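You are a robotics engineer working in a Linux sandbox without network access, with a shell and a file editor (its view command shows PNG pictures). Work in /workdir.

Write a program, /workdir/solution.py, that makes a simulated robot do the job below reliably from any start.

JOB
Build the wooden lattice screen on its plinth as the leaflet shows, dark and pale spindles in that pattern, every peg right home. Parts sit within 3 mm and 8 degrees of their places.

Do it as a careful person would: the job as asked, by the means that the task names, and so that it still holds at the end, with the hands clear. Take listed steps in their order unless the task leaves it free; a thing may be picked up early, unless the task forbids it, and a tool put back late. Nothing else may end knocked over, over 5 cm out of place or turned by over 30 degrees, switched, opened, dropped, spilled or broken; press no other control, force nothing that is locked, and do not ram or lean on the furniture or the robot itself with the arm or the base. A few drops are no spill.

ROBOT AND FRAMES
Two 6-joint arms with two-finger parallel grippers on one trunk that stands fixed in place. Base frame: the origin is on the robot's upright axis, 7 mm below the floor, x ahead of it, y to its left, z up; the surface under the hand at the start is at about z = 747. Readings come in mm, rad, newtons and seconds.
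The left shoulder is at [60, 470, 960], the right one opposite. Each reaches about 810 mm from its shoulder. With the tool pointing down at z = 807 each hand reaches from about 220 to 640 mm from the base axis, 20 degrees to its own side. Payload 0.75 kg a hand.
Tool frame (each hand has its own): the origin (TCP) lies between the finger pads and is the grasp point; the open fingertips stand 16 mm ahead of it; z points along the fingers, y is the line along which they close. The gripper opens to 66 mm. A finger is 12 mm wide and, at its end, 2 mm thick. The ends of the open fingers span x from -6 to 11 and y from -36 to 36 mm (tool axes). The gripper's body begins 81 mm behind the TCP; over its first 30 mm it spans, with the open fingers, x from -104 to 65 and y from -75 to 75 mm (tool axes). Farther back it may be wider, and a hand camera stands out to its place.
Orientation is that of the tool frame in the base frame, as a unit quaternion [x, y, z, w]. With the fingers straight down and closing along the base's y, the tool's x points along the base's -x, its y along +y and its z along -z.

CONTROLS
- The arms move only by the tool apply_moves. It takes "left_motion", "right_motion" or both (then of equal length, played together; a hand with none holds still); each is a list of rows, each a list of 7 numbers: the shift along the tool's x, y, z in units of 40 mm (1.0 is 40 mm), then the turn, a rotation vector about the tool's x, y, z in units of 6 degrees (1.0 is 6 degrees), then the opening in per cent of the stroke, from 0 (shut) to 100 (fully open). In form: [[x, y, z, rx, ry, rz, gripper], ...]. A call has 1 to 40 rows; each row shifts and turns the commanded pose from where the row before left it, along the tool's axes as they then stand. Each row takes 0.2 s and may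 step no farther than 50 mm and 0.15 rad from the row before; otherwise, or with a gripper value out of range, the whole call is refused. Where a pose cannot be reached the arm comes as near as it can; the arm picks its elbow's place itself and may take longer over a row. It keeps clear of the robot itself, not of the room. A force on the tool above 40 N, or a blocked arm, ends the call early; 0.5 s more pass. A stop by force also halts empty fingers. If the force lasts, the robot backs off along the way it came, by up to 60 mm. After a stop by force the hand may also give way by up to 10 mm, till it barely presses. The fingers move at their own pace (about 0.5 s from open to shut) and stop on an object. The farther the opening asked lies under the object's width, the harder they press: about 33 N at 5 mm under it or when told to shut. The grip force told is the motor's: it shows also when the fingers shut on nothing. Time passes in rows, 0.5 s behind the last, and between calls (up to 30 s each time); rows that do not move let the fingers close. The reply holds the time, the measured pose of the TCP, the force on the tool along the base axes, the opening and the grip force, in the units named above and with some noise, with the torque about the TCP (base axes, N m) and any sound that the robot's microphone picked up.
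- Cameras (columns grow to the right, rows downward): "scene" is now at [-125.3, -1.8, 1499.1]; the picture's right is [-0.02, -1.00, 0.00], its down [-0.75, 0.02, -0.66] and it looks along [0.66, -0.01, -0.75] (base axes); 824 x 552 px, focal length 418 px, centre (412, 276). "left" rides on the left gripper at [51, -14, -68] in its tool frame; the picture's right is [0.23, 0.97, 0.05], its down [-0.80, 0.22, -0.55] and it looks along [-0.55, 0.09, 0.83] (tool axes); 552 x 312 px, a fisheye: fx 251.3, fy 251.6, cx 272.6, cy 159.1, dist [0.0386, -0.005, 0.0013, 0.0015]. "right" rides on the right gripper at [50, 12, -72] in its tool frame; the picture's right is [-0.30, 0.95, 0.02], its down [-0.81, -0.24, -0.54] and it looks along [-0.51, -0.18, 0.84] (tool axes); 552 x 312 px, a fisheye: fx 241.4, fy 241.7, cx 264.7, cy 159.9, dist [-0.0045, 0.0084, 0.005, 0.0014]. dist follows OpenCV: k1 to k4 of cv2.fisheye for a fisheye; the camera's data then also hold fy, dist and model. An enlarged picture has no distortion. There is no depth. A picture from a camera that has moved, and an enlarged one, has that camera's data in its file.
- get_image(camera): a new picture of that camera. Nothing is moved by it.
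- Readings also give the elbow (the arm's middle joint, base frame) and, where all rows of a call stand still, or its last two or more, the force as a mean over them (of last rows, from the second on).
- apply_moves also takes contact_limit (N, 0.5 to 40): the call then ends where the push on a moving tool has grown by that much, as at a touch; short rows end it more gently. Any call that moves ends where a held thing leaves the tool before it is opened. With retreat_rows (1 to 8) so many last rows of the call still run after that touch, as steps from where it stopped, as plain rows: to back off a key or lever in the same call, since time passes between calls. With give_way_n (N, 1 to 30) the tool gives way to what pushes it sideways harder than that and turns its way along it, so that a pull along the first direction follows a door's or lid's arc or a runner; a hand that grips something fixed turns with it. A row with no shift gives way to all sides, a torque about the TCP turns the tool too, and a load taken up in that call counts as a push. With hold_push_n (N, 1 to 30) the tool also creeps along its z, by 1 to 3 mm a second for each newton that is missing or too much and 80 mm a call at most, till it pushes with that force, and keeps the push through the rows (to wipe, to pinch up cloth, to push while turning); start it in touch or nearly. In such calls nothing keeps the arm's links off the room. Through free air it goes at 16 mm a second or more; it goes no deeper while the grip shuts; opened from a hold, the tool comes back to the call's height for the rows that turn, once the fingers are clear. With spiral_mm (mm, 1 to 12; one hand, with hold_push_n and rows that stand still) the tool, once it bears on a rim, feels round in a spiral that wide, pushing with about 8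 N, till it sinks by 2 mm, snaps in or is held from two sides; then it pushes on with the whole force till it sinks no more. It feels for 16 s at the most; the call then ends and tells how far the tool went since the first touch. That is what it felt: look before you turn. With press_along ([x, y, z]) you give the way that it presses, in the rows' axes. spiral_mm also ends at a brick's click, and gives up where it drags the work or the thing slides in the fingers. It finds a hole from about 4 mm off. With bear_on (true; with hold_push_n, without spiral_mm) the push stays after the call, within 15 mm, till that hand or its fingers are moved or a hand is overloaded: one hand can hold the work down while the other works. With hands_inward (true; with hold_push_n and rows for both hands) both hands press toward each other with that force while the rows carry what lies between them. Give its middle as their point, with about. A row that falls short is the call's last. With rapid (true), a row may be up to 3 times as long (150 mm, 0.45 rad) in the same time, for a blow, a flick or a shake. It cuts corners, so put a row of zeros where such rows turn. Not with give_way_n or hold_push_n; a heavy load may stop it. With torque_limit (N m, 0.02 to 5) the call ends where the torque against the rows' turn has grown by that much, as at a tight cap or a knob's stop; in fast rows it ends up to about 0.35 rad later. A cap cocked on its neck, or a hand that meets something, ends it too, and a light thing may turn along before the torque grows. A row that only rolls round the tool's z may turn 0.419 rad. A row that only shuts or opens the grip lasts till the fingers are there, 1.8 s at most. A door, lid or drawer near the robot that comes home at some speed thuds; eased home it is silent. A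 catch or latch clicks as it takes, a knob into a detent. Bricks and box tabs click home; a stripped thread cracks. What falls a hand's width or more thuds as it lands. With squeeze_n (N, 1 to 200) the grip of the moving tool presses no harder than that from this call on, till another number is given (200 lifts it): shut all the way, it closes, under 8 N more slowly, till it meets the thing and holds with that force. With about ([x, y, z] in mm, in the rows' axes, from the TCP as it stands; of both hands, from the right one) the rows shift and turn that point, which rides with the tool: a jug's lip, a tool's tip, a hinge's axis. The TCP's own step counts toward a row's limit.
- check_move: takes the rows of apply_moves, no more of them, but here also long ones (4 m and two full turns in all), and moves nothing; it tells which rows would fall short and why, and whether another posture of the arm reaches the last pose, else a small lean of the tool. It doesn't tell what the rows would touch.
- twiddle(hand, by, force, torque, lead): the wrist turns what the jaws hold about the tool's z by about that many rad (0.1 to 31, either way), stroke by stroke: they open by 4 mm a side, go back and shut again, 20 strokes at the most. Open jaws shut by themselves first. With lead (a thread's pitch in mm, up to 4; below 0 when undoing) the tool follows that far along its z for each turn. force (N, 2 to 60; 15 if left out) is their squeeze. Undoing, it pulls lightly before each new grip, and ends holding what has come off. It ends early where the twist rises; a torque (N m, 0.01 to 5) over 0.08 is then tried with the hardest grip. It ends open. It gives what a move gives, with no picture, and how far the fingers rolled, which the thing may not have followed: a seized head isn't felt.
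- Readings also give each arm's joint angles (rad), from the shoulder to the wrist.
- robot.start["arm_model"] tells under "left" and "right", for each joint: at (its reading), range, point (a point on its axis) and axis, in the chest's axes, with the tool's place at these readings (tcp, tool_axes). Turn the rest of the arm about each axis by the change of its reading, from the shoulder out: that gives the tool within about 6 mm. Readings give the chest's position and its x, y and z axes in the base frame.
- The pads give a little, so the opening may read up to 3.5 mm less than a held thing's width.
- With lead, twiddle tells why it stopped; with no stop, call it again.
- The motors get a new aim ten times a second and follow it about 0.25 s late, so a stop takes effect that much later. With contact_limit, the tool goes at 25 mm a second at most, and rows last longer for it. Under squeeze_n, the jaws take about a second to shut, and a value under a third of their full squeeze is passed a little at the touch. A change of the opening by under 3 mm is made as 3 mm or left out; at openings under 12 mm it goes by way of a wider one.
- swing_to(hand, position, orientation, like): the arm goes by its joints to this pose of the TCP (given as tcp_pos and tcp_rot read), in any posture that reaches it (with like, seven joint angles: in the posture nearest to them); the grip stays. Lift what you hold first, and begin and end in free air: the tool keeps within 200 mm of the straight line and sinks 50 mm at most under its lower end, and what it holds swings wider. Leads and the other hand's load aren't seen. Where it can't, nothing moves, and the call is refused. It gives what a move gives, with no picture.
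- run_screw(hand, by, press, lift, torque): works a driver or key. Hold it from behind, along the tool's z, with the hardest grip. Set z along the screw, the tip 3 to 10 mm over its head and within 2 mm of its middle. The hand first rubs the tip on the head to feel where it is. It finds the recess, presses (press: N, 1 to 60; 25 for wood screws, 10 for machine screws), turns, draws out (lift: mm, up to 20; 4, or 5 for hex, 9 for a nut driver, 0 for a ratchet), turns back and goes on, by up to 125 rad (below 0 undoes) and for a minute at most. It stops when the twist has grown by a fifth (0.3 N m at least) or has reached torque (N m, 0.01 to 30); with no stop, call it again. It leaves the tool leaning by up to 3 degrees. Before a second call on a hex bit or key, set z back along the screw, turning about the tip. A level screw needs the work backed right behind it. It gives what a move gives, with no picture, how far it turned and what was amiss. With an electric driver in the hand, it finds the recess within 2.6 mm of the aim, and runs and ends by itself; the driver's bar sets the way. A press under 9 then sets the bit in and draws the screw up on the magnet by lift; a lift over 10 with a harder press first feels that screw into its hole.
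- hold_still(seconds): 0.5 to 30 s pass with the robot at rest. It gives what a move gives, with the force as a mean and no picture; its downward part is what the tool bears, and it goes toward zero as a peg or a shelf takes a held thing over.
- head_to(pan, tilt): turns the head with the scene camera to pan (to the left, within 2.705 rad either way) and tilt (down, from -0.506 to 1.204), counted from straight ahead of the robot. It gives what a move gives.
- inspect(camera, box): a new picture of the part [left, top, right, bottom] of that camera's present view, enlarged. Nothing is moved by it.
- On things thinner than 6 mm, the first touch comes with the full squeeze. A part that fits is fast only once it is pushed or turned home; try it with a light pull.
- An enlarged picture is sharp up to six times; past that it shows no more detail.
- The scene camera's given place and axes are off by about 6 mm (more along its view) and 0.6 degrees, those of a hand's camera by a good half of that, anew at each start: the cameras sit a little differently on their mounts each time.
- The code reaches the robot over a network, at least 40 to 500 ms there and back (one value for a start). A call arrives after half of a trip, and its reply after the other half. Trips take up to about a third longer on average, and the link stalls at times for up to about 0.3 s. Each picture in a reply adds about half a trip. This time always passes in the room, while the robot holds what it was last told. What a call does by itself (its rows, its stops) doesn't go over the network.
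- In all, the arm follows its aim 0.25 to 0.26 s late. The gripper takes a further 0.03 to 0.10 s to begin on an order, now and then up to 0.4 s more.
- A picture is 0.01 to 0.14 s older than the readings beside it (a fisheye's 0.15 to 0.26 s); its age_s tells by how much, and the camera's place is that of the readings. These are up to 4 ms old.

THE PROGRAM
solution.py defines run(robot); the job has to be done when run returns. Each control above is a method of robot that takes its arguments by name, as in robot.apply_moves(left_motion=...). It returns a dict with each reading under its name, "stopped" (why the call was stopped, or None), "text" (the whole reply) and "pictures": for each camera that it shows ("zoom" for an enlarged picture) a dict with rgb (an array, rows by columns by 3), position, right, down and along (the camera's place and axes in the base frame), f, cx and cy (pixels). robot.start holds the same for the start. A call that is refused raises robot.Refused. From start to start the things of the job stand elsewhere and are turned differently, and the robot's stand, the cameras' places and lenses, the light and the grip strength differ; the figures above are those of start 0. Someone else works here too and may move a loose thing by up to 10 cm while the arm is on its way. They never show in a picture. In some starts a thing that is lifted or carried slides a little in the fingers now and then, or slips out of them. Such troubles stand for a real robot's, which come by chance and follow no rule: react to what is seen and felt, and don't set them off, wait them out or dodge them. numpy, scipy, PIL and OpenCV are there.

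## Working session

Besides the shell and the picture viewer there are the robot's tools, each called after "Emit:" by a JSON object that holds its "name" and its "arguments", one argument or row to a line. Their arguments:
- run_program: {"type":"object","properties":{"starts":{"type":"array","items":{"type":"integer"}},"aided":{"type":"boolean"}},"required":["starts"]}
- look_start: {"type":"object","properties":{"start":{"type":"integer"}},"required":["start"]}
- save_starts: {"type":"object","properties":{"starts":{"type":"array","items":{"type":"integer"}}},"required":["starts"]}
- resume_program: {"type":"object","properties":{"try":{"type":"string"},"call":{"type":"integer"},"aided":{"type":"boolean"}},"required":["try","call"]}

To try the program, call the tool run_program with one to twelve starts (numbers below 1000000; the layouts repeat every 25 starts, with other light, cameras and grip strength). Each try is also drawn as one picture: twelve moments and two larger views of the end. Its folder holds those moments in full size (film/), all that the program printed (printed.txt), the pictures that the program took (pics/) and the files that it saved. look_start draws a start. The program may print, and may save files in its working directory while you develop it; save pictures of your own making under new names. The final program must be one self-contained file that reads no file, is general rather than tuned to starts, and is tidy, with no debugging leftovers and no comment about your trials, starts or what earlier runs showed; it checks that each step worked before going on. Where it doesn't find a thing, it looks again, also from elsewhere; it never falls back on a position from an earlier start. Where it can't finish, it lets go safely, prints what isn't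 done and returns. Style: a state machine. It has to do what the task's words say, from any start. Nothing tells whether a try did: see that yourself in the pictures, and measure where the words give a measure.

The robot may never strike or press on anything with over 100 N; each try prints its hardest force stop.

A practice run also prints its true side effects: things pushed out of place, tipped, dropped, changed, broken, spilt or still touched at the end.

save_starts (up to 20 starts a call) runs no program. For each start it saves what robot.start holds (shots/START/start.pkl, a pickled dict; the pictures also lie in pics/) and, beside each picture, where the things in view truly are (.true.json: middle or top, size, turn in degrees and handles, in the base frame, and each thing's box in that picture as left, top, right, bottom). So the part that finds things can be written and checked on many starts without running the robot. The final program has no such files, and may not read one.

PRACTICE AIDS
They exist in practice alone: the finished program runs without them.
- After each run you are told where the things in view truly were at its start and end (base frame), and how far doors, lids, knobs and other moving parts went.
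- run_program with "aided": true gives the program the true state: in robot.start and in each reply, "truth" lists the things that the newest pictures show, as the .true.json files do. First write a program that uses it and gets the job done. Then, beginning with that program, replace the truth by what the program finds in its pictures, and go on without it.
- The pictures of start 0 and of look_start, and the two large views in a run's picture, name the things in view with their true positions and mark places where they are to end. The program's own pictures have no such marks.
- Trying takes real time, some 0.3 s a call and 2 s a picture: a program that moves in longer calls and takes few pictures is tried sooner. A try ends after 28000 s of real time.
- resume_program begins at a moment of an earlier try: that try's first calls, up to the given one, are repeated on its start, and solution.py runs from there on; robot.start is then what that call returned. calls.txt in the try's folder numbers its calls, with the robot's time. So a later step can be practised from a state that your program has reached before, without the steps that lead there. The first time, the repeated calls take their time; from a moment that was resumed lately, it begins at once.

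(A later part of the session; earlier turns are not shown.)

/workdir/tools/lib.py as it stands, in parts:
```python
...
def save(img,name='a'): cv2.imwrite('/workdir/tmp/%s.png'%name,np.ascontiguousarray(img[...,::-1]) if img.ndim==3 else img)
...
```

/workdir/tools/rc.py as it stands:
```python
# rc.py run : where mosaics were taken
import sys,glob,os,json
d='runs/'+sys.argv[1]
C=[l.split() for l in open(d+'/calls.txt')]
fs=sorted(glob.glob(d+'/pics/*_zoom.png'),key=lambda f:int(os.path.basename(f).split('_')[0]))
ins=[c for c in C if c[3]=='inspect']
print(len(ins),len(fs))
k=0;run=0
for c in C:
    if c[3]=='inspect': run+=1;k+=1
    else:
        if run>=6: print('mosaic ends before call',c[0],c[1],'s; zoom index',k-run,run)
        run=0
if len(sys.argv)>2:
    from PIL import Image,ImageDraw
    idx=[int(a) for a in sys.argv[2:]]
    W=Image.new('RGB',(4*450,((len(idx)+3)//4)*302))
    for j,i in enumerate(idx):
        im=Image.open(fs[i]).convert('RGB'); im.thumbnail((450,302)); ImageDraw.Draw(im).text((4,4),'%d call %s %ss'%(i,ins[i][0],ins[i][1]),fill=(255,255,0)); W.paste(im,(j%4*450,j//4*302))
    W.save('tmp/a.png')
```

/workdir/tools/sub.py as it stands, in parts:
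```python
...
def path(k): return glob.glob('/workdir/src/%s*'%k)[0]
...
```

Emit:
{"name": "run_program", "arguments": {
  "starts": [84,85,86,87,88,89,90,91,92,93,94,95]
}}

```text
start 84: the program ran to its end; ended at 2751 s after 1894 calls; force stops 0; side effects: ls spindle1 on the floor; ls spindle7 was dropped, not set down; picture: runs/040_start84/film.png
truly, at the start (base frame, mm): screen plinth middle [515.0, -140.0, 765.0], turned -101.0 degrees; grooved stile middle [387.0, 217.0, 857.0], turned 75.0 degrees; grooved stile middle [335.0, -421.0, 857.0], turned -180.0 degrees; dark spindle middle [526.0, -457.0, 789.0], turned -93.0 degrees; pale spindle middle [338.0, 179.0, 763.0], turned 2.0 degrees; pale spindle middle [448.0, 285.0, 781.0], turned 177.0 degrees; dark spindle middle [413.0, -535.0, 781.0], turned 142.0 degrees; turned bar middle [265.0, -72.0, 763.0], turned -99.0 degrees; pale spindle middle [337.0, -518.0, 781.0], turned 19.0 degrees; dark spindle middle [395.0, 161.0, 781.0], turned 158.0 degrees; dark spindle middle [456.0, -419.0, 786.0], turned 141.0 degrees; pale spindle middle [487.0, 293.0, 763.0], turned 158.0 degrees; turned bar middle [371.0, -44.0, 763.0], turned -128.0 degrees; dark spindle middle [472.0, -370.0, 786.0], turned 19.0 degrees; pale spindle middle [459.0, 152.0, 781.0], turned -83.0 degrees; pale spindle middle [550.0, -485.0, 781.0], turned 146.0 degrees
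truly, at the end (base frame, mm): screen plinth middle [509.0, -160.0, 771.0], turned -102.0 degrees; grooved stile middle [598.0, 66.0, 770.0], turned 78.0 degrees; grooved stile middle [335.0, -420.0, 857.0], turned -10.0 degrees; dark spindle middle [500.0, -204.0, 794.0], turned 44.0 degrees; pale spindle middle [90.0, -870.0, 14.0], turned 64.0 degrees; pale spindle middle [495.0, -231.0, 863.0], turned -137.0 degrees; dark spindle middle [505.0, -182.0, 861.0], turned 151.0 degrees; turned bar middle [510.0, -158.0, 831.0], turned 79.0 degrees; pale spindle middle [505.0, -184.0, 803.0], turned 70.0 degrees; dark spindle middle [600.0, -46.0, 763.0], turned -15.0 degrees; dark spindle middle [524.0, -85.0, 799.0], turned 55.0 degrees; pale spindle middle [579.0, -182.0, 764.0], turned -24.0 degrees; turned bar middle [506.0, -19.0, 776.0], turned -126.0 degrees; dark spindle middle [515.0, -132.0, 859.0], turned 116.0 degrees; pale spindle middle [525.0, -83.0, 857.0], turned 65.0 degrees; pale spindle middle [515.0, -134.0, 801.0], turned -39.0 degrees
In state check: the stile is not where it was let go.
In state align: the work is not as it was.
In state grasp: the fingers do not get round the stile.
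In state grasp: the fingers do not get round the dark spindle.
In state approach: the pale spindle is no longer where it was.
The screen is not finished. Not in place: bar, dark spindle, pale spindle, pale spindle, dark spindle, stile, stile, rail, crest

start 85: the program ran to its end; ended at 1536 s after 1058 calls; force stops 0; side effects: none; picture: runs/040_start85/film.png
truly, at the start (base frame, mm): screen plinth middle [532.0, 62.0, 755.0], turned -83.0 degrees; grooved stile middle [346.0, 345.0, 845.0], turned 49.0 degrees; grooved stile middle [523.0, -305.0, 845.0], turned 84.0 degrees; dark spindle middle [426.0, -254.0, 771.0], turned -97.0 degrees; pale spindle middle [264.0, 351.0, 771.0], turned -68.0 degrees; pale spindle middle [475.0, 327.0, 776.0], turned 39.0 degrees; dark spindle middle [557.0, -327.0, 771.0], turned 53.0 degrees; turned bar middle [326.0, 54.0, 753.0], turned -90.0 degrees; pale spindle middle [496.0, -338.0, 771.0], turned -32.0 degrees; dark spindle middle [499.0, 404.0, 770.0], turned -179.0 degrees; dark spindle middle [613.0, -221.0, 776.0], turned 61.0 degrees; pale spindle middle [421.0, 400.0, 779.0], turned 92.0 degrees; turned bar middle [407.0, 50.0, 753.0], turned 98.0 degrees; dark spindle middle [538.0, -264.0, 776.0], turned -170.0 degrees; pale spindle middle [449.0, 459.0, 753.0], turned -174.0 degrees; pale spindle middle [662.0, -320.0, 771.0], turned -160.0 degrees
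truly, at the end (base frame, mm): screen plinth middle [531.0, 62.0, 755.0], turned -83.0 degrees; grooved stile middle [516.0, 185.0, 852.0], turned -83.0 degrees; grooved stile middle [546.0, -61.0, 852.0], turned 97.0 degrees; dark spindle middle [540.0, -12.0, 786.0], turned -65.0 degrees; pale spindle middle [522.0, 136.0, 843.0], turned -19.0 degrees; pale spindle middle [528.0, 87.0, 786.0], turned 88.0 degrees; dark spindle middle [522.0, 135.0, 900.0], turned 87.0 degrees; turned bar middle [531.0, 62.0, 871.0], turned -83.0 degrees; pale spindle middle [540.0, -12.0, 843.0], turned 4.0 degrees; dark spindle middle [522.0, 136.0, 786.0], turned -167.0 degrees; dark spindle middle [528.0, 86.0, 843.0], turned 107.0 degrees; pale spindle middle [534.0, 37.0, 786.0], turned 130.0 degrees; turned bar middle [531.0, 62.0, 814.0], turned 97.0 degrees; dark spindle middle [539.0, -12.0, 900.0], turned -83.0 degrees; pale spindle middle [534.0, 37.0, 900.0], turned -108.0 degrees; pale spindle middle [528.0, 86.0, 900.0], turned -122.0 degrees
In state approach: the rail is no longer where it was.
The lattice screen is built.

start 86: the program ran to its end; ended at 1289 s after 974 calls; force stops 1, the hardest at 42 N; side effects: none; picture: runs/040_start86/film.png
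truly, at the start (base frame, mm): screen plinth middle [563.0, 17.0, 760.0], turned -79.0 degrees; grooved stile middle [576.0, 361.0, 849.0], turned 39.0 degrees; grooved stile middle [531.0, -330.0, 849.0], turned 15.0 degrees; dark spindle middle [543.0, -244.0, 773.0], turned -142.0 degrees; pale spindle middle [395.0, 364.0, 776.0], turned -94.0 degrees; pale spindle middle [424.0, 418.0, 776.0], turned -127.0 degrees; dark spindle middle [590.0, -361.0, 776.0], turned -151.0 degrees; turned bar middle [388.0, -74.0, 758.0], turned 88.0 degrees; pale spindle middle [494.0, -375.0, 776.0], turned -78.0 degrees; dark spindle middle [411.0, 238.0, 764.0], turned -109.0 degrees; dark spindle middle [578.0, -245.0, 776.0], turned -19.0 degrees; pale spindle middle [545.0, 278.0, 781.0], turned -93.0 degrees; turned bar middle [453.0, -41.0, 758.0], turned 85.0 degrees; dark spindle middle [607.0, -321.0, 784.0], turned 96.0 degrees; pale spindle middle [448.0, 305.0, 781.0], turned 33.0 degrees; pale spindle middle [710.0, -369.0, 776.0], turned -143.0 degrees
truly, at the end (base frame, mm): screen plinth middle [563.0, 17.0, 760.0], turned -79.0 degrees; grooved stile middle [539.0, 137.0, 856.0], turned -78.0 degrees; grooved stile middle [587.0, -104.0, 856.0], turned 103.0 degrees; dark spindle middle [548.0, 89.0, 904.0], turned 66.0 degrees; pale spindle middle [558.0, 41.0, 790.0], turned -87.0 degrees; pale spindle middle [548.0, 89.0, 847.0], turned 154.0 degrees; dark spindle middle [577.0, -56.0, 790.0], turned -179.0 degrees; turned bar middle [562.0, 17.0, 819.0], turned 101.0 degrees; pale spindle middle [567.0, -7.0, 790.0], turned -66.0 degrees; dark spindle middle [558.0, 41.0, 847.0], turned 108.0 degrees; dark spindle middle [577.0, -55.0, 904.0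], turned 65.0 degrees; pale spindle middle [558.0, 41.0, 904.0], turned -152.0 degrees; turned bar middle [562.0, 17.0, 875.0], turned 101.0 degrees; dark spindle middle [567.0, -7.0, 847.0], turned 78.0 degrees; pale spindle middle [567.0, -7.0, 904.0], turned 24.0 degrees; pale spindle middle [577.0, -56.0, 847.0], turned -130.0 degrees
In state grasp: the fingers do not get round the dark spindle.
The lattice screen is built.

start 87: the program ran to its end; ended at 1103 s after 959 calls; force stops 0; side effects: none; picture: runs/040_start87/film.png
truly, at the start (base frame, mm): screen plinth middle [473.0, -196.0, 768.0], turned -108.0 degrees; grooved stile middle [646.0, 109.0, 856.0], turned -109.0 degrees; grooved stile middle [331.0, -510.0, 856.0], turned 59.0 degrees; dark spindle middle [505.0, -522.0, 788.0], turned 36.0 degrees; pale spindle middle [374.0, 183.0, 784.0], turned 36.0 degrees; pale spindle middle [511.0, 202.0, 784.0], turned 178.0 degrees; dark spindle middle [470.0, -486.0, 791.0], turned -178.0 degrees; turned bar middle [246.0, -318.0, 766.0], turned 81.0 degrees; pale spindle middle [313.0, -560.0, 784.0], turned 98.0 degrees; dark spindle middle [451.0, 123.0, 791.0], turned -109.0 degrees; dark spindle middle [460.0, -536.0, 791.0], turned 155.0 degrees; pale spindle middle [592.0, 126.0, 782.0], turned 165.0 degrees; turned bar middle [381.0, -211.0, 766.0], turned -106.0 degrees; dark spindle middle [429.0, -477.0, 782.0], turned -11.0 degrees; pale spindle middle [504.0, 105.0, 791.0], turned 91.0 degrees; pale spindle middle [476.0, -597.0, 766.0], turned 167.0 degrees
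truly, at the end (base frame, mm): screen plinth middle [473.0, -196.0, 768.0], turned -108.0 degrees; grooved stile middle [510.0, -80.0, 863.0], turned -108.0 degrees; grooved stile middle [436.0, -313.0, 863.0], turned 73.0 degrees; dark spindle middle [480.0, -173.0, 854.0], turned 178.0 degrees; pale spindle middle [495.0, -126.0, 854.0], turned 38.0 degrees; pale spindle middle [451.0, -266.0, 854.0], turned 130.0 degrees; dark spindle middle [451.0, -266.0, 798.0], turned -134.0 degrees; turned bar middle [473.0, -196.0, 882.0], turned 72.0 degrees; pale spindle middle [480.0, -173.0, 798.0], turned 62.0 degrees; dark spindle middle [466.0, -219.0, 854.0], turned -97.0 degrees; dark spindle middle [495.0, -126.0, 798.0], turned -153.0 degrees; pale spindle middle [466.0, -219.0, 911.0], turned 116.0 degrees; turned bar middle [473.0, -196.0, 826.0], turned -108.0 degrees; dark spindle middle [450.0, -266.0, 911.0], turned -72.0 degrees; pale spindle middle [480.0, -173.0, 911.0], turned 43.0 degrees; pale spindle middle [466.0, -219.0, 798.0], turned 159.0 degrees
The lattice screen is built.

start 88: the program ran to its end; ended at 1414 s after 931 calls; force stops 0; side effects: none; picture: runs/040_start88/film.png
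truly, at the start (base frame, mm): screen plinth middle [496.0, -4.0, 762.0], turned -82.0 degrees; grooved stile middle [403.0, 259.0, 856.0], turned -119.0 degrees; grooved stile middle [384.0, -377.0, 856.0], turned -86.0 degrees; dark spindle middle [583.0, -363.0, 787.0], turned 94.0 degrees; pale spindle middle [464.0, -371.0, 787.0], turned 171.0 degrees; pale spindle middle [456.0, 359.0, 779.0], turned 173.0 degrees; dark spindle middle [450.0, -431.0, 779.0], turned 102.0 degrees; turned bar middle [334.0, -68.0, 760.0], turned 90.0 degrees; pale spindle middle [548.0, -341.0, 784.0], turned 102.0 degrees; dark spindle middle [601.0, 281.0, 787.0], turned -159.0 degrees; dark spindle middle [454.0, -276.0, 779.0], turned -109.0 degrees; pale spindle middle [612.0, 238.0, 779.0], turned -128.0 degrees; turned bar middle [393.0, -13.0, 760.0], turned 91.0 degrees; dark spindle middle [595.0, 334.0, 787.0], turned -168.0 degrees; pale spindle middle [550.0, 304.0, 784.0], turned -113.0 degrees; pale spindle middle [585.0, -415.0, 779.0], turned -145.0 degrees
truly, at the end (base frame, mm): screen plinth middle [496.0, -4.0, 762.0], turned -82.0 degrees; grooved stile middle [477.0, 125.0, 863.0], turned -82.0 degrees; grooved stile middle [513.0, -132.0, 863.0], turned 98.0 degrees; dark spindle middle [507.0, -81.0, 794.0], turned 164.0 degrees; pale spindle middle [499.0, -29.0, 913.0], turned 124.0 degrees; pale spindle middle [492.0, 22.0, 794.0], turned -150.0 degrees; dark spindle middle [499.0, -29.0, 853.0], turned -3.0 degrees; turned bar middle [495.0, -3.0, 824.0], turned 98.0 degrees; pale spindle middle [506.0, -80.0, 853.0], turned 111.0 degrees; dark spindle middle [485.0, 73.0, 794.0], turned 170.0 degrees; dark spindle middle [506.0, -80.0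, 913.0], turned 175.0 degrees; pale spindle middle [484.0, 74.0, 853.0], turned -152.0 degrees; turned bar middle [495.0, -3.0, 883.0], turned 98.0 degrees; dark spindle middle [492.0, 23.0, 853.0], turned 178.0 degrees; pale spindle middle [492.0, 23.0, 913.0], turned -76.0 degrees; pale spindle middle [499.0, -29.0, 794.0], turned -138.0 degrees
The lattice screen is built.

start 89: the program ran to its end; ended at 1112 s after 915 calls; force stops 0; side effects: none; picture: runs/040_start89/film.png
truly, at the start (base frame, mm): screen plinth middle [499.0, -32.0, 768.0], turned -93.0 degrees; grooved stile middle [448.0, 258.0, 855.0], turned -55.0 degrees; grooved stile middle [335.0, -338.0, 855.0], turned 7.0 degrees; dark spindle middle [308.0, -300.0, 783.0], turned -32.0 degrees; pale spindle middle [481.0, 345.0, 783.0], turned -161.0 degrees; pale spindle middle [573.0, 220.0, 791.0], turned 73.0 degrees; dark spindle middle [354.0, -417.0, 783.0], turned -35.0 degrees; turned bar middle [341.0, -66.0, 766.0], turned -103.0 degrees; pale spindle middle [277.0, -403.0, 783.0], turned -105.0 degrees; dark spindle middle [451.0, 212.0, 783.0], turned 103.0 degrees; dark spindle middle [443.0, -296.0, 766.0], turned 112.0 degrees; pale spindle middle [464.0, 359.0, 766.0], turned -16.0 degrees; turned bar middle [267.0, -110.0, 766.0], turned -98.0 degrees; dark spindle middle [408.0, -330.0, 782.0], turned 168.0 degrees; pale spindle middle [587.0, 268.0, 791.0], turned 50.0 degrees; pale spindle middle [395.0, -284.0, 766.0], turned 177.0 degrees
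truly, at the end (base frame, mm): screen plinth middle [499.0, -32.0, 768.0], turned -93.0 degrees; grooved stile middle [506.0, 88.0, 861.0], turned -93.0 degrees; grooved stile middle [492.0, -153.0, 861.0], turned 86.0 degrees; dark spindle middle [501.0, -8.0, 853.0], turned 95.0 degrees; pale spindle middle [495.0, -104.0, 853.0], turned 175.0 degrees; pale spindle middle [503.0, 40.0, 853.0], turned 89.0 degrees; dark spindle middle [495.0, -105.0, 797.0], turned -57.0 degrees; turned bar middle [499.0, -32.0, 880.0], turned -93.0 degrees; pale spindle middle [498.0, -56.0, 797.0], turned -148.0 degrees; dark spindle middle [498.0, -56.0, 853.0], turned 20.0 degrees; dark spindle middle [495.0, -105.0, 908.0], turned 18.0 degrees; pale spindle middle [500.0, -8.0, 908.0], turned -28.0 degrees; turned bar middle [499.0, -32.0, 825.0], turned 87.0 degrees; dark spindle middle [503.0, 40.0, 908.0], turned 21.0 degrees; pale spindle middle [501.0, -8.0, 797.0], turned 58.0 degrees; pale spindle middle [498.0, -57.0, 908.0], turned -54.0 degrees
The lattice screen is built.

start 90: the program ran to its end; ended at 1239 s after 851 calls; force stops 0; side effects: none; picture: runs/040_start90/film.png
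truly, at the start (base frame, mm): screen plinth middle [458.0, -45.0, 766.0], turned -105.0 degrees; grooved stile middle [565.0, 282.0, 856.0], turned -98.0 degrees; grooved stile middle [354.0, -359.0, 856.0], turned -109.0 degrees; dark spindle middle [322.0, -323.0, 782.0], turned 122.0 degrees; pale spindle middle [342.0, 361.0, 764.0], turned -153.0 degrees; pale spindle middle [403.0, 393.0, 772.0], turned 128.0 degrees; dark spindle middle [418.0, -428.0, 782.0], turned -36.0 degrees; turned bar middle [303.0, -48.0, 764.0], turned 79.0 degrees; pale spindle middle [550.0, -370.0, 790.0], turned 71.0 degrees; dark spindle middle [357.0, 289.0, 787.0], turned -25.0 degrees; dark spindle middle [493.0, -429.0, 787.0], turned -175.0 degrees; pale spindle middle [495.0, 199.0, 771.0], turned 140.0 degrees; turned bar middle [360.0, -63.0, 764.0], turned 73.0 degrees; dark spindle middle [505.0, -302.0, 782.0], turned 19.0 degrees; pale spindle middle [426.0, 251.0, 790.0], turned -98.0 degrees; pale spindle middle [387.0, -292.0, 787.0], turned -5.0 degrees
truly, at the end (base frame, mm): screen plinth middle [457.0, -46.0, 766.0], turned -105.0 degrees; grooved stile middle [488.0, 73.0, 862.0], turned -105.0 degrees; grooved stile middle [426.0, -165.0, 862.0], turned 75.0 degrees; dark spindle middle [476.0, 26.0, 910.0], turned -153.0 degrees; pale spindle middle [450.0, -70.0, 910.0], turned -30.0 degrees; pale spindle middle [476.0, 26.0, 853.0], turned 83.0 degrees; dark spindle middle [463.0, -22.0, 853.0], turned -11.0 degrees; turned bar middle [457.0, -46.0, 882.0], turned 75.0 degrees; pale spindle middle [463.0, -22.0, 796.0], turned 125.0 degrees; dark spindle middle [438.0, -117.0, 910.0], turned 30.0 degrees; dark spindle middle [451.0, -70.0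, 853.0], turned 169.0 degrees; pale spindle middle [438.0, -118.0, 853.0], turned -170.0 degrees; turned bar middle [457.0, -46.0, 825.0], turned 75.0 degrees; dark spindle middle [438.0, -117.0, 796.0], turned 15.0 degrees; pale spindle middle [463.0, -22.0, 910.0], turned -33.0 degrees; pale spindle middle [451.0, -70.0, 796.0], turned 99.0 degrees
The lattice screen is built.

start 91: the program ran to its end; ended at 1302 s after 896 calls; force stops 0; side effects: none; picture: runs/040_start91/film.png
truly, at the start (base frame, mm): screen plinth middle [540.0, 21.0, 769.0], turned -79.0 degrees; grooved stile middle [371.0, 289.0, 862.0], turned 13.0 degrees; grooved stile middle [585.0, -253.0, 862.0], turned 147.0 degrees; dark spindle middle [387.0, -268.0, 793.0], turned -86.0 degrees; pale spindle middle [261.0, 329.0, 785.0], turned -140.0 degrees; pale spindle middle [387.0, 418.0, 785.0], turned 27.0 degrees; dark spindle middle [448.0, -292.0, 790.0], turned 114.0 degrees; turned bar middle [299.0, 4.0, 767.0], turned 104.0 degrees; pale spindle middle [296.0, -303.0, 785.0], turned 52.0 degrees; dark spindle middle [558.0, 426.0, 767.0], turned -175.0 degrees; dark spindle middle [445.0, -228.0, 785.0], turned 122.0 degrees; pale spindle middle [444.0, 350.0, 793.0], turned 10.0 degrees; turned bar middle [363.0, 57.0, 767.0], turned 90.0 degrees; dark spindle middle [506.0, -259.0, 793.0], turned -86.0 degrees; pale spindle middle [493.0, 413.0, 767.0], turned 6.0 degrees; pale spindle middle [476.0, -352.0, 785.0], turned -81.0 degrees
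truly, at the end (base frame, mm): screen plinth middle [540.0, 21.0, 769.0], turned -79.0 degrees; grooved stile middle [516.0, 147.0, 869.0], turned -78.0 degrees; grooved stile middle [565.0, -106.0, 869.0], turned 101.0 degrees; dark spindle middle [545.0, -4.0, 859.0], turned -64.0 degrees; pale spindle middle [545.0, -5.0, 919.0], turned -64.0 degrees; pale spindle middle [535.0, 46.0, 800.0], turned -8.0 degrees; dark spindle middle [555.0, -55.0, 919.0], turned 116.0 degrees; turned bar middle [540.0, 21.0, 889.0], turned 101.0 degrees; pale spindle middle [545.0, -4.0, 800.0], turned 24.0 degrees; dark spindle middle [535.0, 46.0, 859.0], turned -124.0 degrees; dark spindle middle [525.0, 96.0, 919.0], turned 84.0 degrees; pale spindle middle [525.0, 97.0, 859.0], turned 31.0 degrees; turned bar middle [540.0, 21.0, 830.0], turned 101.0 degrees; dark spindle middle [555.0, -55.0, 800.0], turned -11.0 degrees; pale spindle middle [535.0, 46.0, 919.0], turned 97.0 degrees; pale spindle middle [555.0, -55.0, 859.0], turned -110.0 degrees
The lattice screen is built.

start 92: the program ran to its end; ended at 1131 s after 997 calls; force stops 0; side effects: none; picture: runs/040_start92/film.png
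truly, at the start (base frame, mm): screen plinth middle [566.0, 109.0, 756.0], turned -70.0 degrees; grooved stile middle [420.0, 386.0, 846.0], turned -146.0 degrees; grooved stile middle [649.0, -253.0, 846.0], turned 66.0 degrees; dark spindle middle [473.0, -174.0, 780.0], turned 59.0 degrees; pale spindle middle [458.0, 502.0, 772.0], turned -85.0 degrees; pale spindle middle [503.0, 530.0, 762.0], turned 66.0 degrees; dark spindle middle [505.0, -245.0, 780.0], turned -114.0 degrees; turned bar middle [376.0, 54.0, 754.0], turned -81.0 degrees; pale spindle middle [376.0, -225.0, 772.0], turned -124.0 degrees; dark spindle middle [615.0, 425.0, 780.0], turned -46.0 degrees; dark spindle middle [526.0, -198.0, 780.0], turned -114.0 degrees; pale spindle middle [475.0, 430.0, 770.0], turned 174.0 degrees; turned bar middle [431.0, 72.0, 754.0], turned 95.0 degrees; dark spindle middle [587.0, -164.0, 754.0], turned -24.0 degrees; pale spindle middle [563.0, 406.0, 777.0], turned 139.0 degrees; pale spindle middle [557.0, -269.0, 780.0], turned -114.0 degrees
truly, at the end (base frame, mm): screen plinth middle [566.0, 109.0, 756.0], turned -70.0 degrees; grooved stile middle [524.0, 227.0, 853.0], turned -70.0 degrees; grooved stile middle [609.0, -8.0, 853.0], turned 110.0 degrees; dark spindle middle [575.0, 86.0, 844.0], turned 132.0 degrees; pale spindle middle [575.0, 86.0, 786.0], turned -86.0 degrees; pale spindle middle [558.0, 133.0, 786.0], turned -5.0 degrees; dark spindle middle [592.0, 39.0, 901.0], turned -111.0 degrees; turned bar middle [566.0, 109.0, 872.0], turned -70.0 degrees; pale spindle middle [575.0, 86.0, 901.0], turned -75.0 degrees; dark spindle middle [541.0, 180.0, 786.0], turned -77.0 degrees; dark spindle middle [558.0, 132.0, 844.0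], turned -15.0 degrees; pale spindle middle [541.0, 179.0, 844.0], turned 106.0 degrees; turned bar middle [567.0, 109.0, 815.0], turned 110.0 degrees; dark spindle middle [541.0, 180.0, 901.0], turned 169.0 degrees; pale spindle middle [592.0, 38.0, 844.0], turned 178.0 degrees; pale spindle middle [558.0, 133.0, 901.0], turned -84.0 degrees
The lattice screen is built.

start 93: the program ran to its end; ended at 1194 s after 902 calls; force stops 0; side effects: none; picture: runs/040_start93/film.png
truly, at the start (base frame, mm): screen plinth middle [422.0, 95.0, 762.0], turned -73.0 degrees; grooved stile middle [299.0, 371.0, 855.0], turned 112.0 degrees; grooved stile middle [315.0, -231.0, 855.0], turned -88.0 degrees; dark spindle middle [272.0, -226.0, 779.0], turned 117.0 degrees; pale spindle middle [232.0, 445.0, 779.0], turned 177.0 degrees; pale spindle middle [343.0, 516.0, 779.0], turned 178.0 degrees; dark spindle middle [352.0, -322.0, 779.0], turned -112.0 degrees; turned bar middle [253.0, 83.0, 760.0], turned -86.0 degrees; pale spindle middle [287.0, -336.0, 779.0], turned 62.0 degrees; dark spindle middle [457.0, 488.0, 760.0], turned 3.0 degrees; dark spindle middle [452.0, -215.0, 784.0], turned 156.0 degrees; pale spindle middle [338.0, 397.0, 784.0], turned -32.0 degrees; turned bar middle [308.0, 102.0, 760.0], turned -81.0 degrees; dark spindle middle [390.0, -262.0, 784.0], turned 54.0 degrees; pale spindle middle [351.0, 322.0, 768.0], turned -173.0 degrees; pale spindle middle [360.0, -205.0, 784.0], turned 35.0 degrees
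truly, at the end (base frame, mm): screen plinth middle [422.0, 95.0, 762.0], turned -73.0 degrees; grooved stile middle [385.0, 218.0, 862.0], turned -74.0 degrees; grooved stile middle [459.0, -28.0, 862.0], turned 107.0 degrees; dark spindle middle [400.0, 168.0, 912.0], turned -176.0 degrees; pale spindle middle [415.0, 119.0, 793.0], turned -177.0 degrees; pale spindle middle [429.0, 70.0, 793.0], turned 177.0 degrees; dark spindle middle [429.0, 70.0, 853.0], turned 93.0 degrees; turned bar middle [422.0, 95.0, 882.0], turned -73.0 degrees; pale spindle middle [430.0, 70.0, 912.0], turned -91.0 degrees; dark spindle middle [400.0, 169.0, 793.0], turned 125.0 degrees; dark spindle middle [445.0, 21.0, 912.0], turned 117.0 degrees; pale spindle middle [399.0, 168.0, 853.0], turned -19.0 degrees; turned bar middle [422.0, 94.0, 823.0], turned -73.0 degrees; dark spindle middle [414.0, 119.0, 853.0], turned 16.0 degrees; pale spindle middle [415.0, 119.0, 912.0], turned 164.0 degrees; pale spindle middle [445.0, 21.0, 853.0], turned -178.0 degrees
The lattice screen is built.

start 94: the program ran to its end; ended at 1511 s after 1017 calls; force stops 0; side effects: none; picture: runs/040_start94/film.png
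truly, at the start (base frame, mm): screen plinth middle [403.0, -109.0, 760.0], turned -96.0 degrees; grooved stile middle [302.0, 198.0, 852.0], turned 94.0 degrees; grooved stile middle [288.0, -425.0, 852.0], turned -110.0 degrees; dark spindle middle [297.0, -265.0, 776.0], turned -131.0 degrees; pale spindle middle [270.0, 255.0, 776.0], turned 136.0 degrees; pale spindle middle [369.0, -445.0, 784.0], turned -137.0 degrees; dark spindle middle [414.0, -339.0, 758.0], turned -179.0 degrees; turned bar middle [231.0, -70.0, 758.0], turned 95.0 degrees; pale spindle middle [452.0, -414.0, 781.0], turned 109.0 degrees; dark spindle middle [236.0, 208.0, 776.0], turned 125.0 degrees; dark spindle middle [351.0, -355.0, 776.0], turned 153.0 degrees; pale spindle middle [435.0, 118.0, 776.0], turned -159.0 degrees; turned bar middle [283.0, -102.0, 758.0], turned 88.0 degrees; dark spindle middle [439.0, 196.0, 784.0], turned 12.0 degrees; pale spindle middle [368.0, 125.0, 776.0], turned -36.0 degrees; pale spindle middle [353.0, -417.0, 781.0], turned 179.0 degrees
truly, at the end (base frame, mm): screen plinth middle [404.0, -108.0, 760.0], turned -96.0 degrees; grooved stile middle [418.0, 19.0, 859.0], turned -97.0 degrees; grooved stile middle [391.0, -234.0, 859.0], turned 84.0 degrees; dark spindle middle [413.0, -31.0, 791.0], turned -79.0 degrees; pale spindle middle [402.0, -132.0, 908.0], turned -121.0 degrees; pale spindle middle [396.0, -184.0, 849.0], turned -123.0 degrees; dark spindle middle [407.0, -82.0, 849.0], turned -11.0 degrees; turned bar middle [405.0, -107.0, 879.0], turned 84.0 degrees; pale spindle middle [407.0, -82.0, 791.0], turned 147.0 degrees; dark spindle middle [396.0, -183.0, 908.0], turned 139.0 degrees; dark spindle middle [396.0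, -184.0, 791.0], turned -83.0 degrees; pale spindle middle [413.0, -32.0, 849.0], turned 144.0 degrees; turned bar middle [404.0, -108.0, 820.0], turned 84.0 degrees; dark spindle middle [402.0, -133.0, 849.0], turned -15.0 degrees; pale spindle middle [402.0, -133.0, 791.0], turned -9.0 degrees; pale spindle middle [408.0, -82.0, 908.0], turned 126.0 degrees
The lattice screen is built.

start 95: the program ran to its end; ended at 2448 s after 1585 calls; force stops 0; side effects: none; picture: runs/040_start95/film.png
truly, at the start (base frame, mm): screen plinth middle [487.0, -200.0, 765.0], turned -95.0 degrees; grooved stile middle [637.0, 124.0, 855.0], turned 33.0 degrees; grooved stile middle [487.0, -455.0, 855.0], turned 104.0 degrees; dark spindle middle [290.0, -443.0, 781.0], turned 91.0 degrees; pale spindle middle [399.0, 203.0, 781.0], turned 131.0 degrees; pale spindle middle [519.0, 213.0, 781.0], turned -130.0 degrees; dark spindle middle [338.0, -593.0, 781.0], turned -17.0 degrees; turned bar middle [293.0, -133.0, 763.0], turned 76.0 degrees; pale spindle middle [256.0, -493.0, 781.0], turned 125.0 degrees; dark spindle middle [478.0, 137.0, 779.0], turned 6.0 degrees; dark spindle middle [358.0, -491.0, 789.0], turned -159.0 degrees; pale spindle middle [597.0, 28.0, 763.0], turned 174.0 degrees; turned bar middle [354.0, -171.0, 763.0], turned 69.0 degrees; dark spindle middle [413.0, -475.0, 789.0], turned 132.0 degrees; pale spindle middle [508.0, 39.0, 770.0], turned -179.0 degrees; pale spindle middle [431.0, -569.0, 781.0], turned -71.0 degrees
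truly, at the end (base frame, mm): screen plinth middle [487.0, -200.0, 765.0], turned -95.0 degrees; grooved stile middle [487.0, -455.0, 855.0], turned -165.0 degrees; grooved stile middle [508.0, -572.0, 768.0], turned 154.0 degrees; dark spindle middle [481.0, -274.0, 795.0], turned 53.0 degrees; pale spindle middle [494.0, -125.0, 853.0], turned 131.0 degrees; pale spindle middle [481.0, -274.0, 853.0], turned 160.0 degrees; dark spindle middle [494.0, -125.0, 795.0], turned 84.0 degrees; turned bar middle [487.0, -200.0, 881.0], turned 85.0 degrees; pale spindle middle [485.0, -225.0, 795.0], turned 99.0 degrees; dark spindle middle [359.0, -322.0, 763.0], turned -76.0 degrees; dark spindle middle [486.0, -225.0, 853.0], turned -141.0 degrees; pale spindle middle [574.0, -235.0, 763.0], turned 95.0 degrees; turned bar middle [487.0, -200.0, 824.0], turned 85.0 degrees; dark spindle middle [490.0, -175.0, 853.0], turned -140.0 degrees; pale spindle middle [490.0, -175.0, 910.0], turned -134.0 degrees; pale spindle middle [490.0, -175.0, 795.0], turned 9.0 degrees
In state lift: the stile has slipped out of the fingers.
In state grasp: the stile is no longer where it was.
In state engage: the lattice leans.
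In state review: parts have left their places.
The screen is not finished. Not in place: pale spindle, dark spindle, stile, stile, rail, crest
```

```bash
cd /workdir; python3 tools/rc.py 040_start84; python3 tools/rc.py 040_start95
```

```text
687 687
mosaic ends before call 16 13.8 s; zoom index 0 8
mosaic ends before call 94 163.8 s; zoom index 26 9
mosaic ends before call 934 1159.4 s; zoom index 292 10
mosaic ends before call 991 1229.5 s; zoom index 317 14
mosaic ends before call 1057 1327.9 s; zoom index 349 12
mosaic ends before call 1101 1414.9 s; zoom index 369 12
mosaic ends before call 1126 1436.7 s; zoom index 385 10
mosaic ends before call 1172 1524.9 s; zoom index 405 10
mosaic ends before call 1374 1864.7 s; zoom index 475 9
mosaic ends before call 1416 1920.6 s; zoom index 492 10
mosaic ends before call 1488 2015.8 s; zoom index 525 10
mosaic ends before call 1692 2345.5 s; zoom index 593 9
mosaic ends before call 1733 2436.6 s; zoom index 610 9
mosaic ends before call 1771 2513.5 s; zoom index 627 9
mosaic ends before call 1812 2599.8 s; zoom index 644 9
mosaic ends before call 1851 2675.9 s; zoom index 661 9
555 555
mosaic ends before call 16 15.1 s; zoom index 0 8
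mosaic ends before call 95 172.2 s; zoom index 26 9
mosaic ends before call 764 1068.6 s; zoom index 223 10
mosaic ends before call 962 1354.7 s; zoom index 296 9
mosaic ends before call 1005 1442.7 s; zoom index 313 9
mosaic ends before call 1044 1510.8 s; zoom index 330 9
mosaic ends before call 1074 1542.0 s; zoom index 345 10
mosaic ends before call 1182 1679.9 s; zoom index 387 12
mosaic ends before call 1236 1742.6 s; zoom index 411 12
mosaic ends before call 1299 1903.6 s; zoom index 438 11
mosaic ends before call 1379 2037.7 s; zoom index 467 8
mosaic ends before call 1421 2130.0 s; zoom index 483 8
mosaic ends before call 1459 2196.4 s; zoom index 499 8
mosaic ends before call 1502 2289.4 s; zoom index 515 8
mosaic ends before call 1542 2370.5 s; zoom index 531 8
```

```bash
cd /workdir && sed -i 's/4\*450,((len(idx)+3)\/\/4)\*302/5*380,((len(idx)+4)\/\/5)*255/; s/(450,302)/(380,255)/; s/(j%4\*450,j\/\/4\*302)/(j%5*380,j\/\/5*255)/' tools/rc.py && python3 tools/rc.py 040_start84 $(seq 267 291) >/dev/null
```

```text
(no output)
```

View /workdir/tmp/a.png

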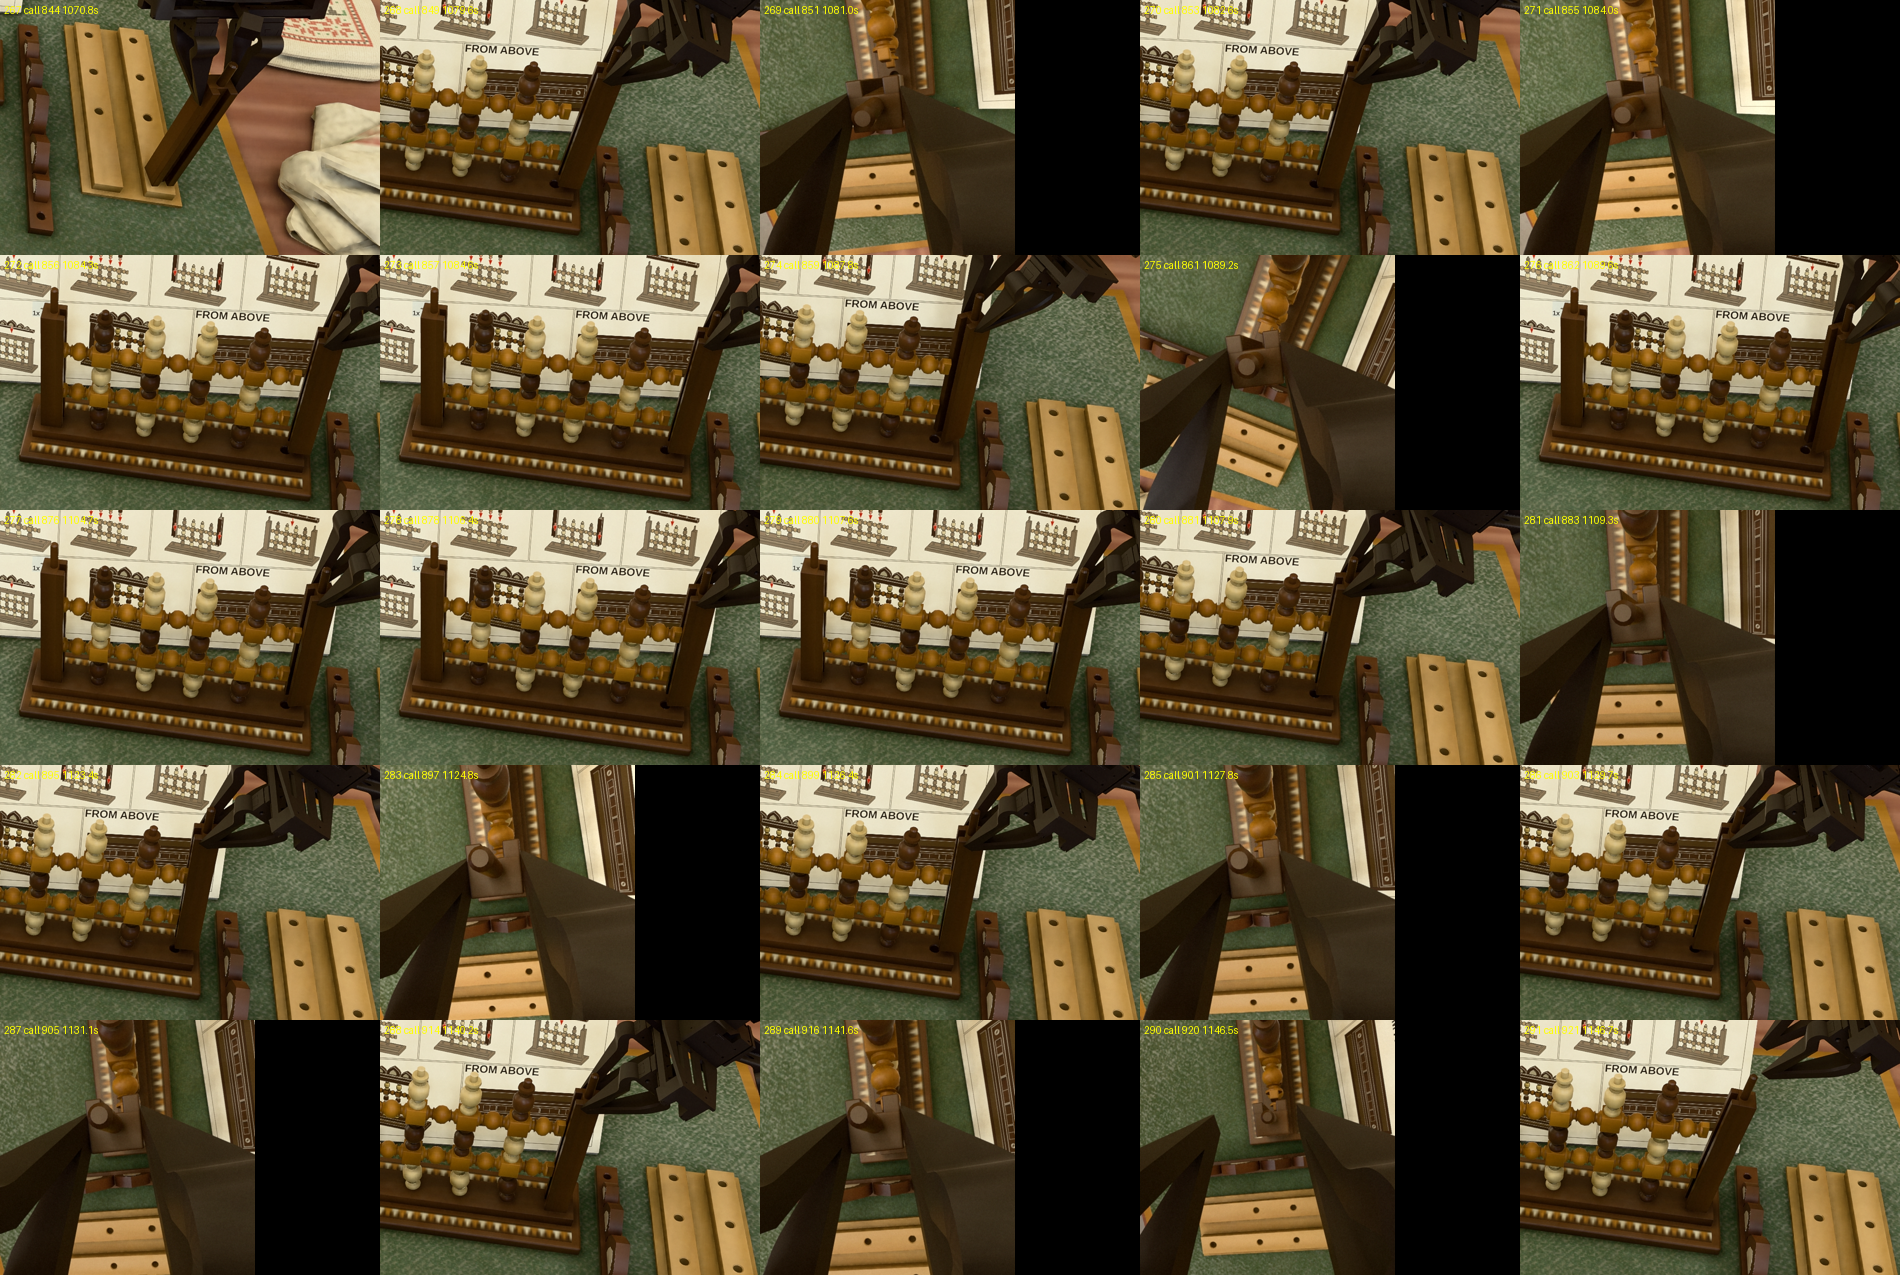

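```bash
cd /workdir && python3 tools/rc.py 040_start84 301 306 307 308 309 310 311 312 313 314 315 316 325 326 333 334 335 336 337 338 345 346 347 348 358 >/dev/null; cp tmp/a.png tmp/b.png; python3 - <<'E'
import glob,os
from PIL import Image
fs=sorted(glob.glob('runs/040_start84/pics/*_zoom.png'),key=lambda f:int(os.path.basename(f).split('_')[0]))
W=Image.new('RGB',(552+824*2,552)); x=0
for i in (290,291,301): im=Image.open(fs[i]); W.paste(im,(x,0)); x+=im.width
W.resize((1760,442)).save('tmp/a.png')
E
```

```text
(no output)
```

View /workdir/tmp/a.png

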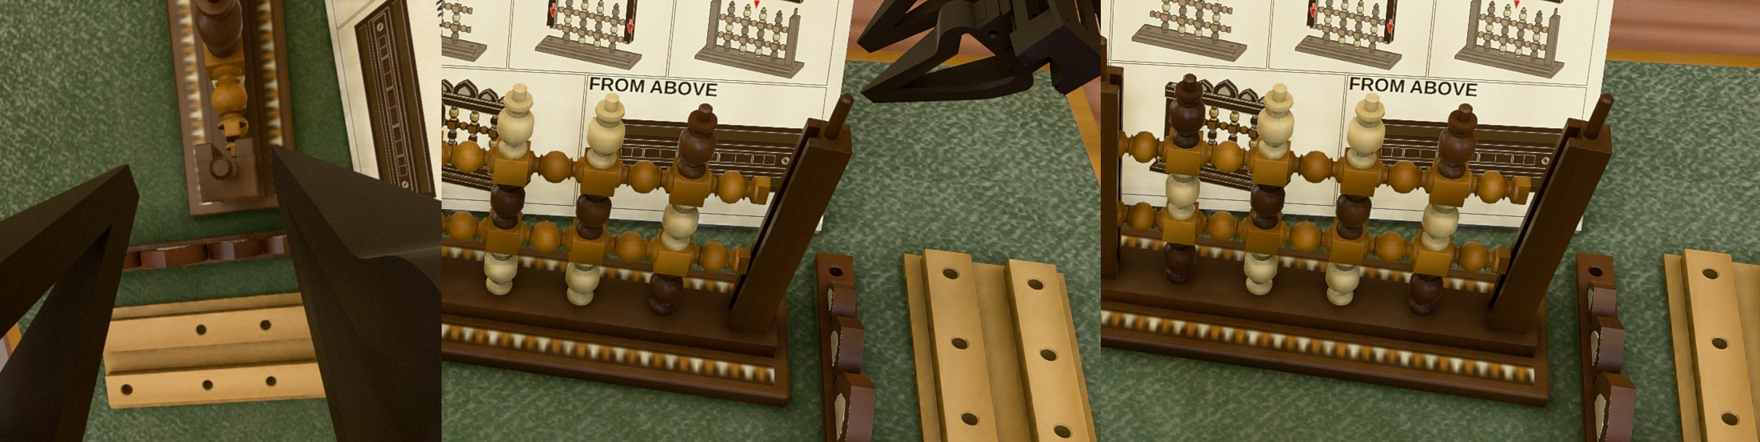

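View /workdir/tmp/b.png

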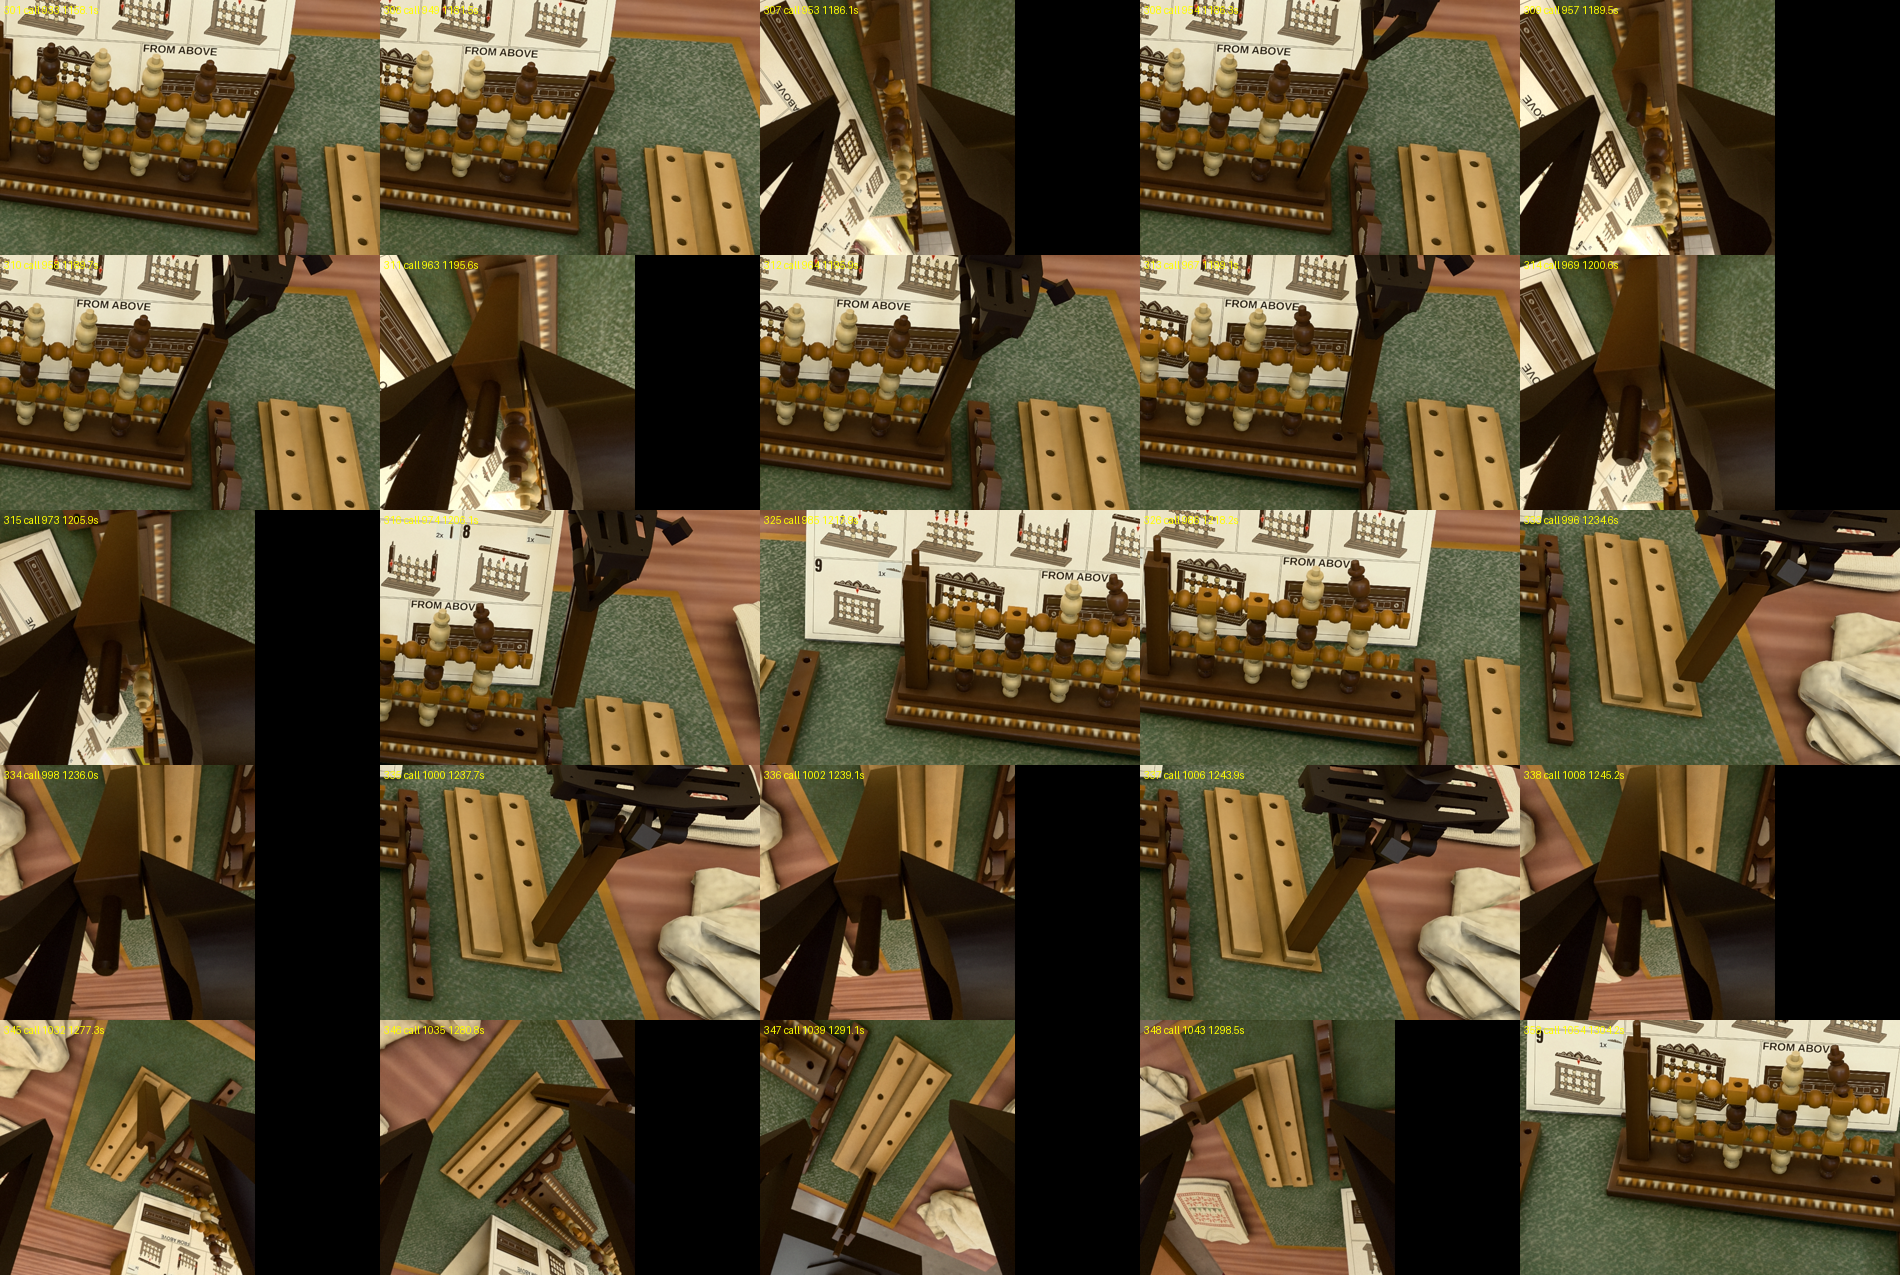

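```bash
cd /workdir; python3 tools/rc.py 040_start95 217 218 219 220 221 222 233 234 341 342 343 344 354 359 360 363 364 365 366 373 374 380 381 384 386 >/dev/null
```

```text
(no output)
```

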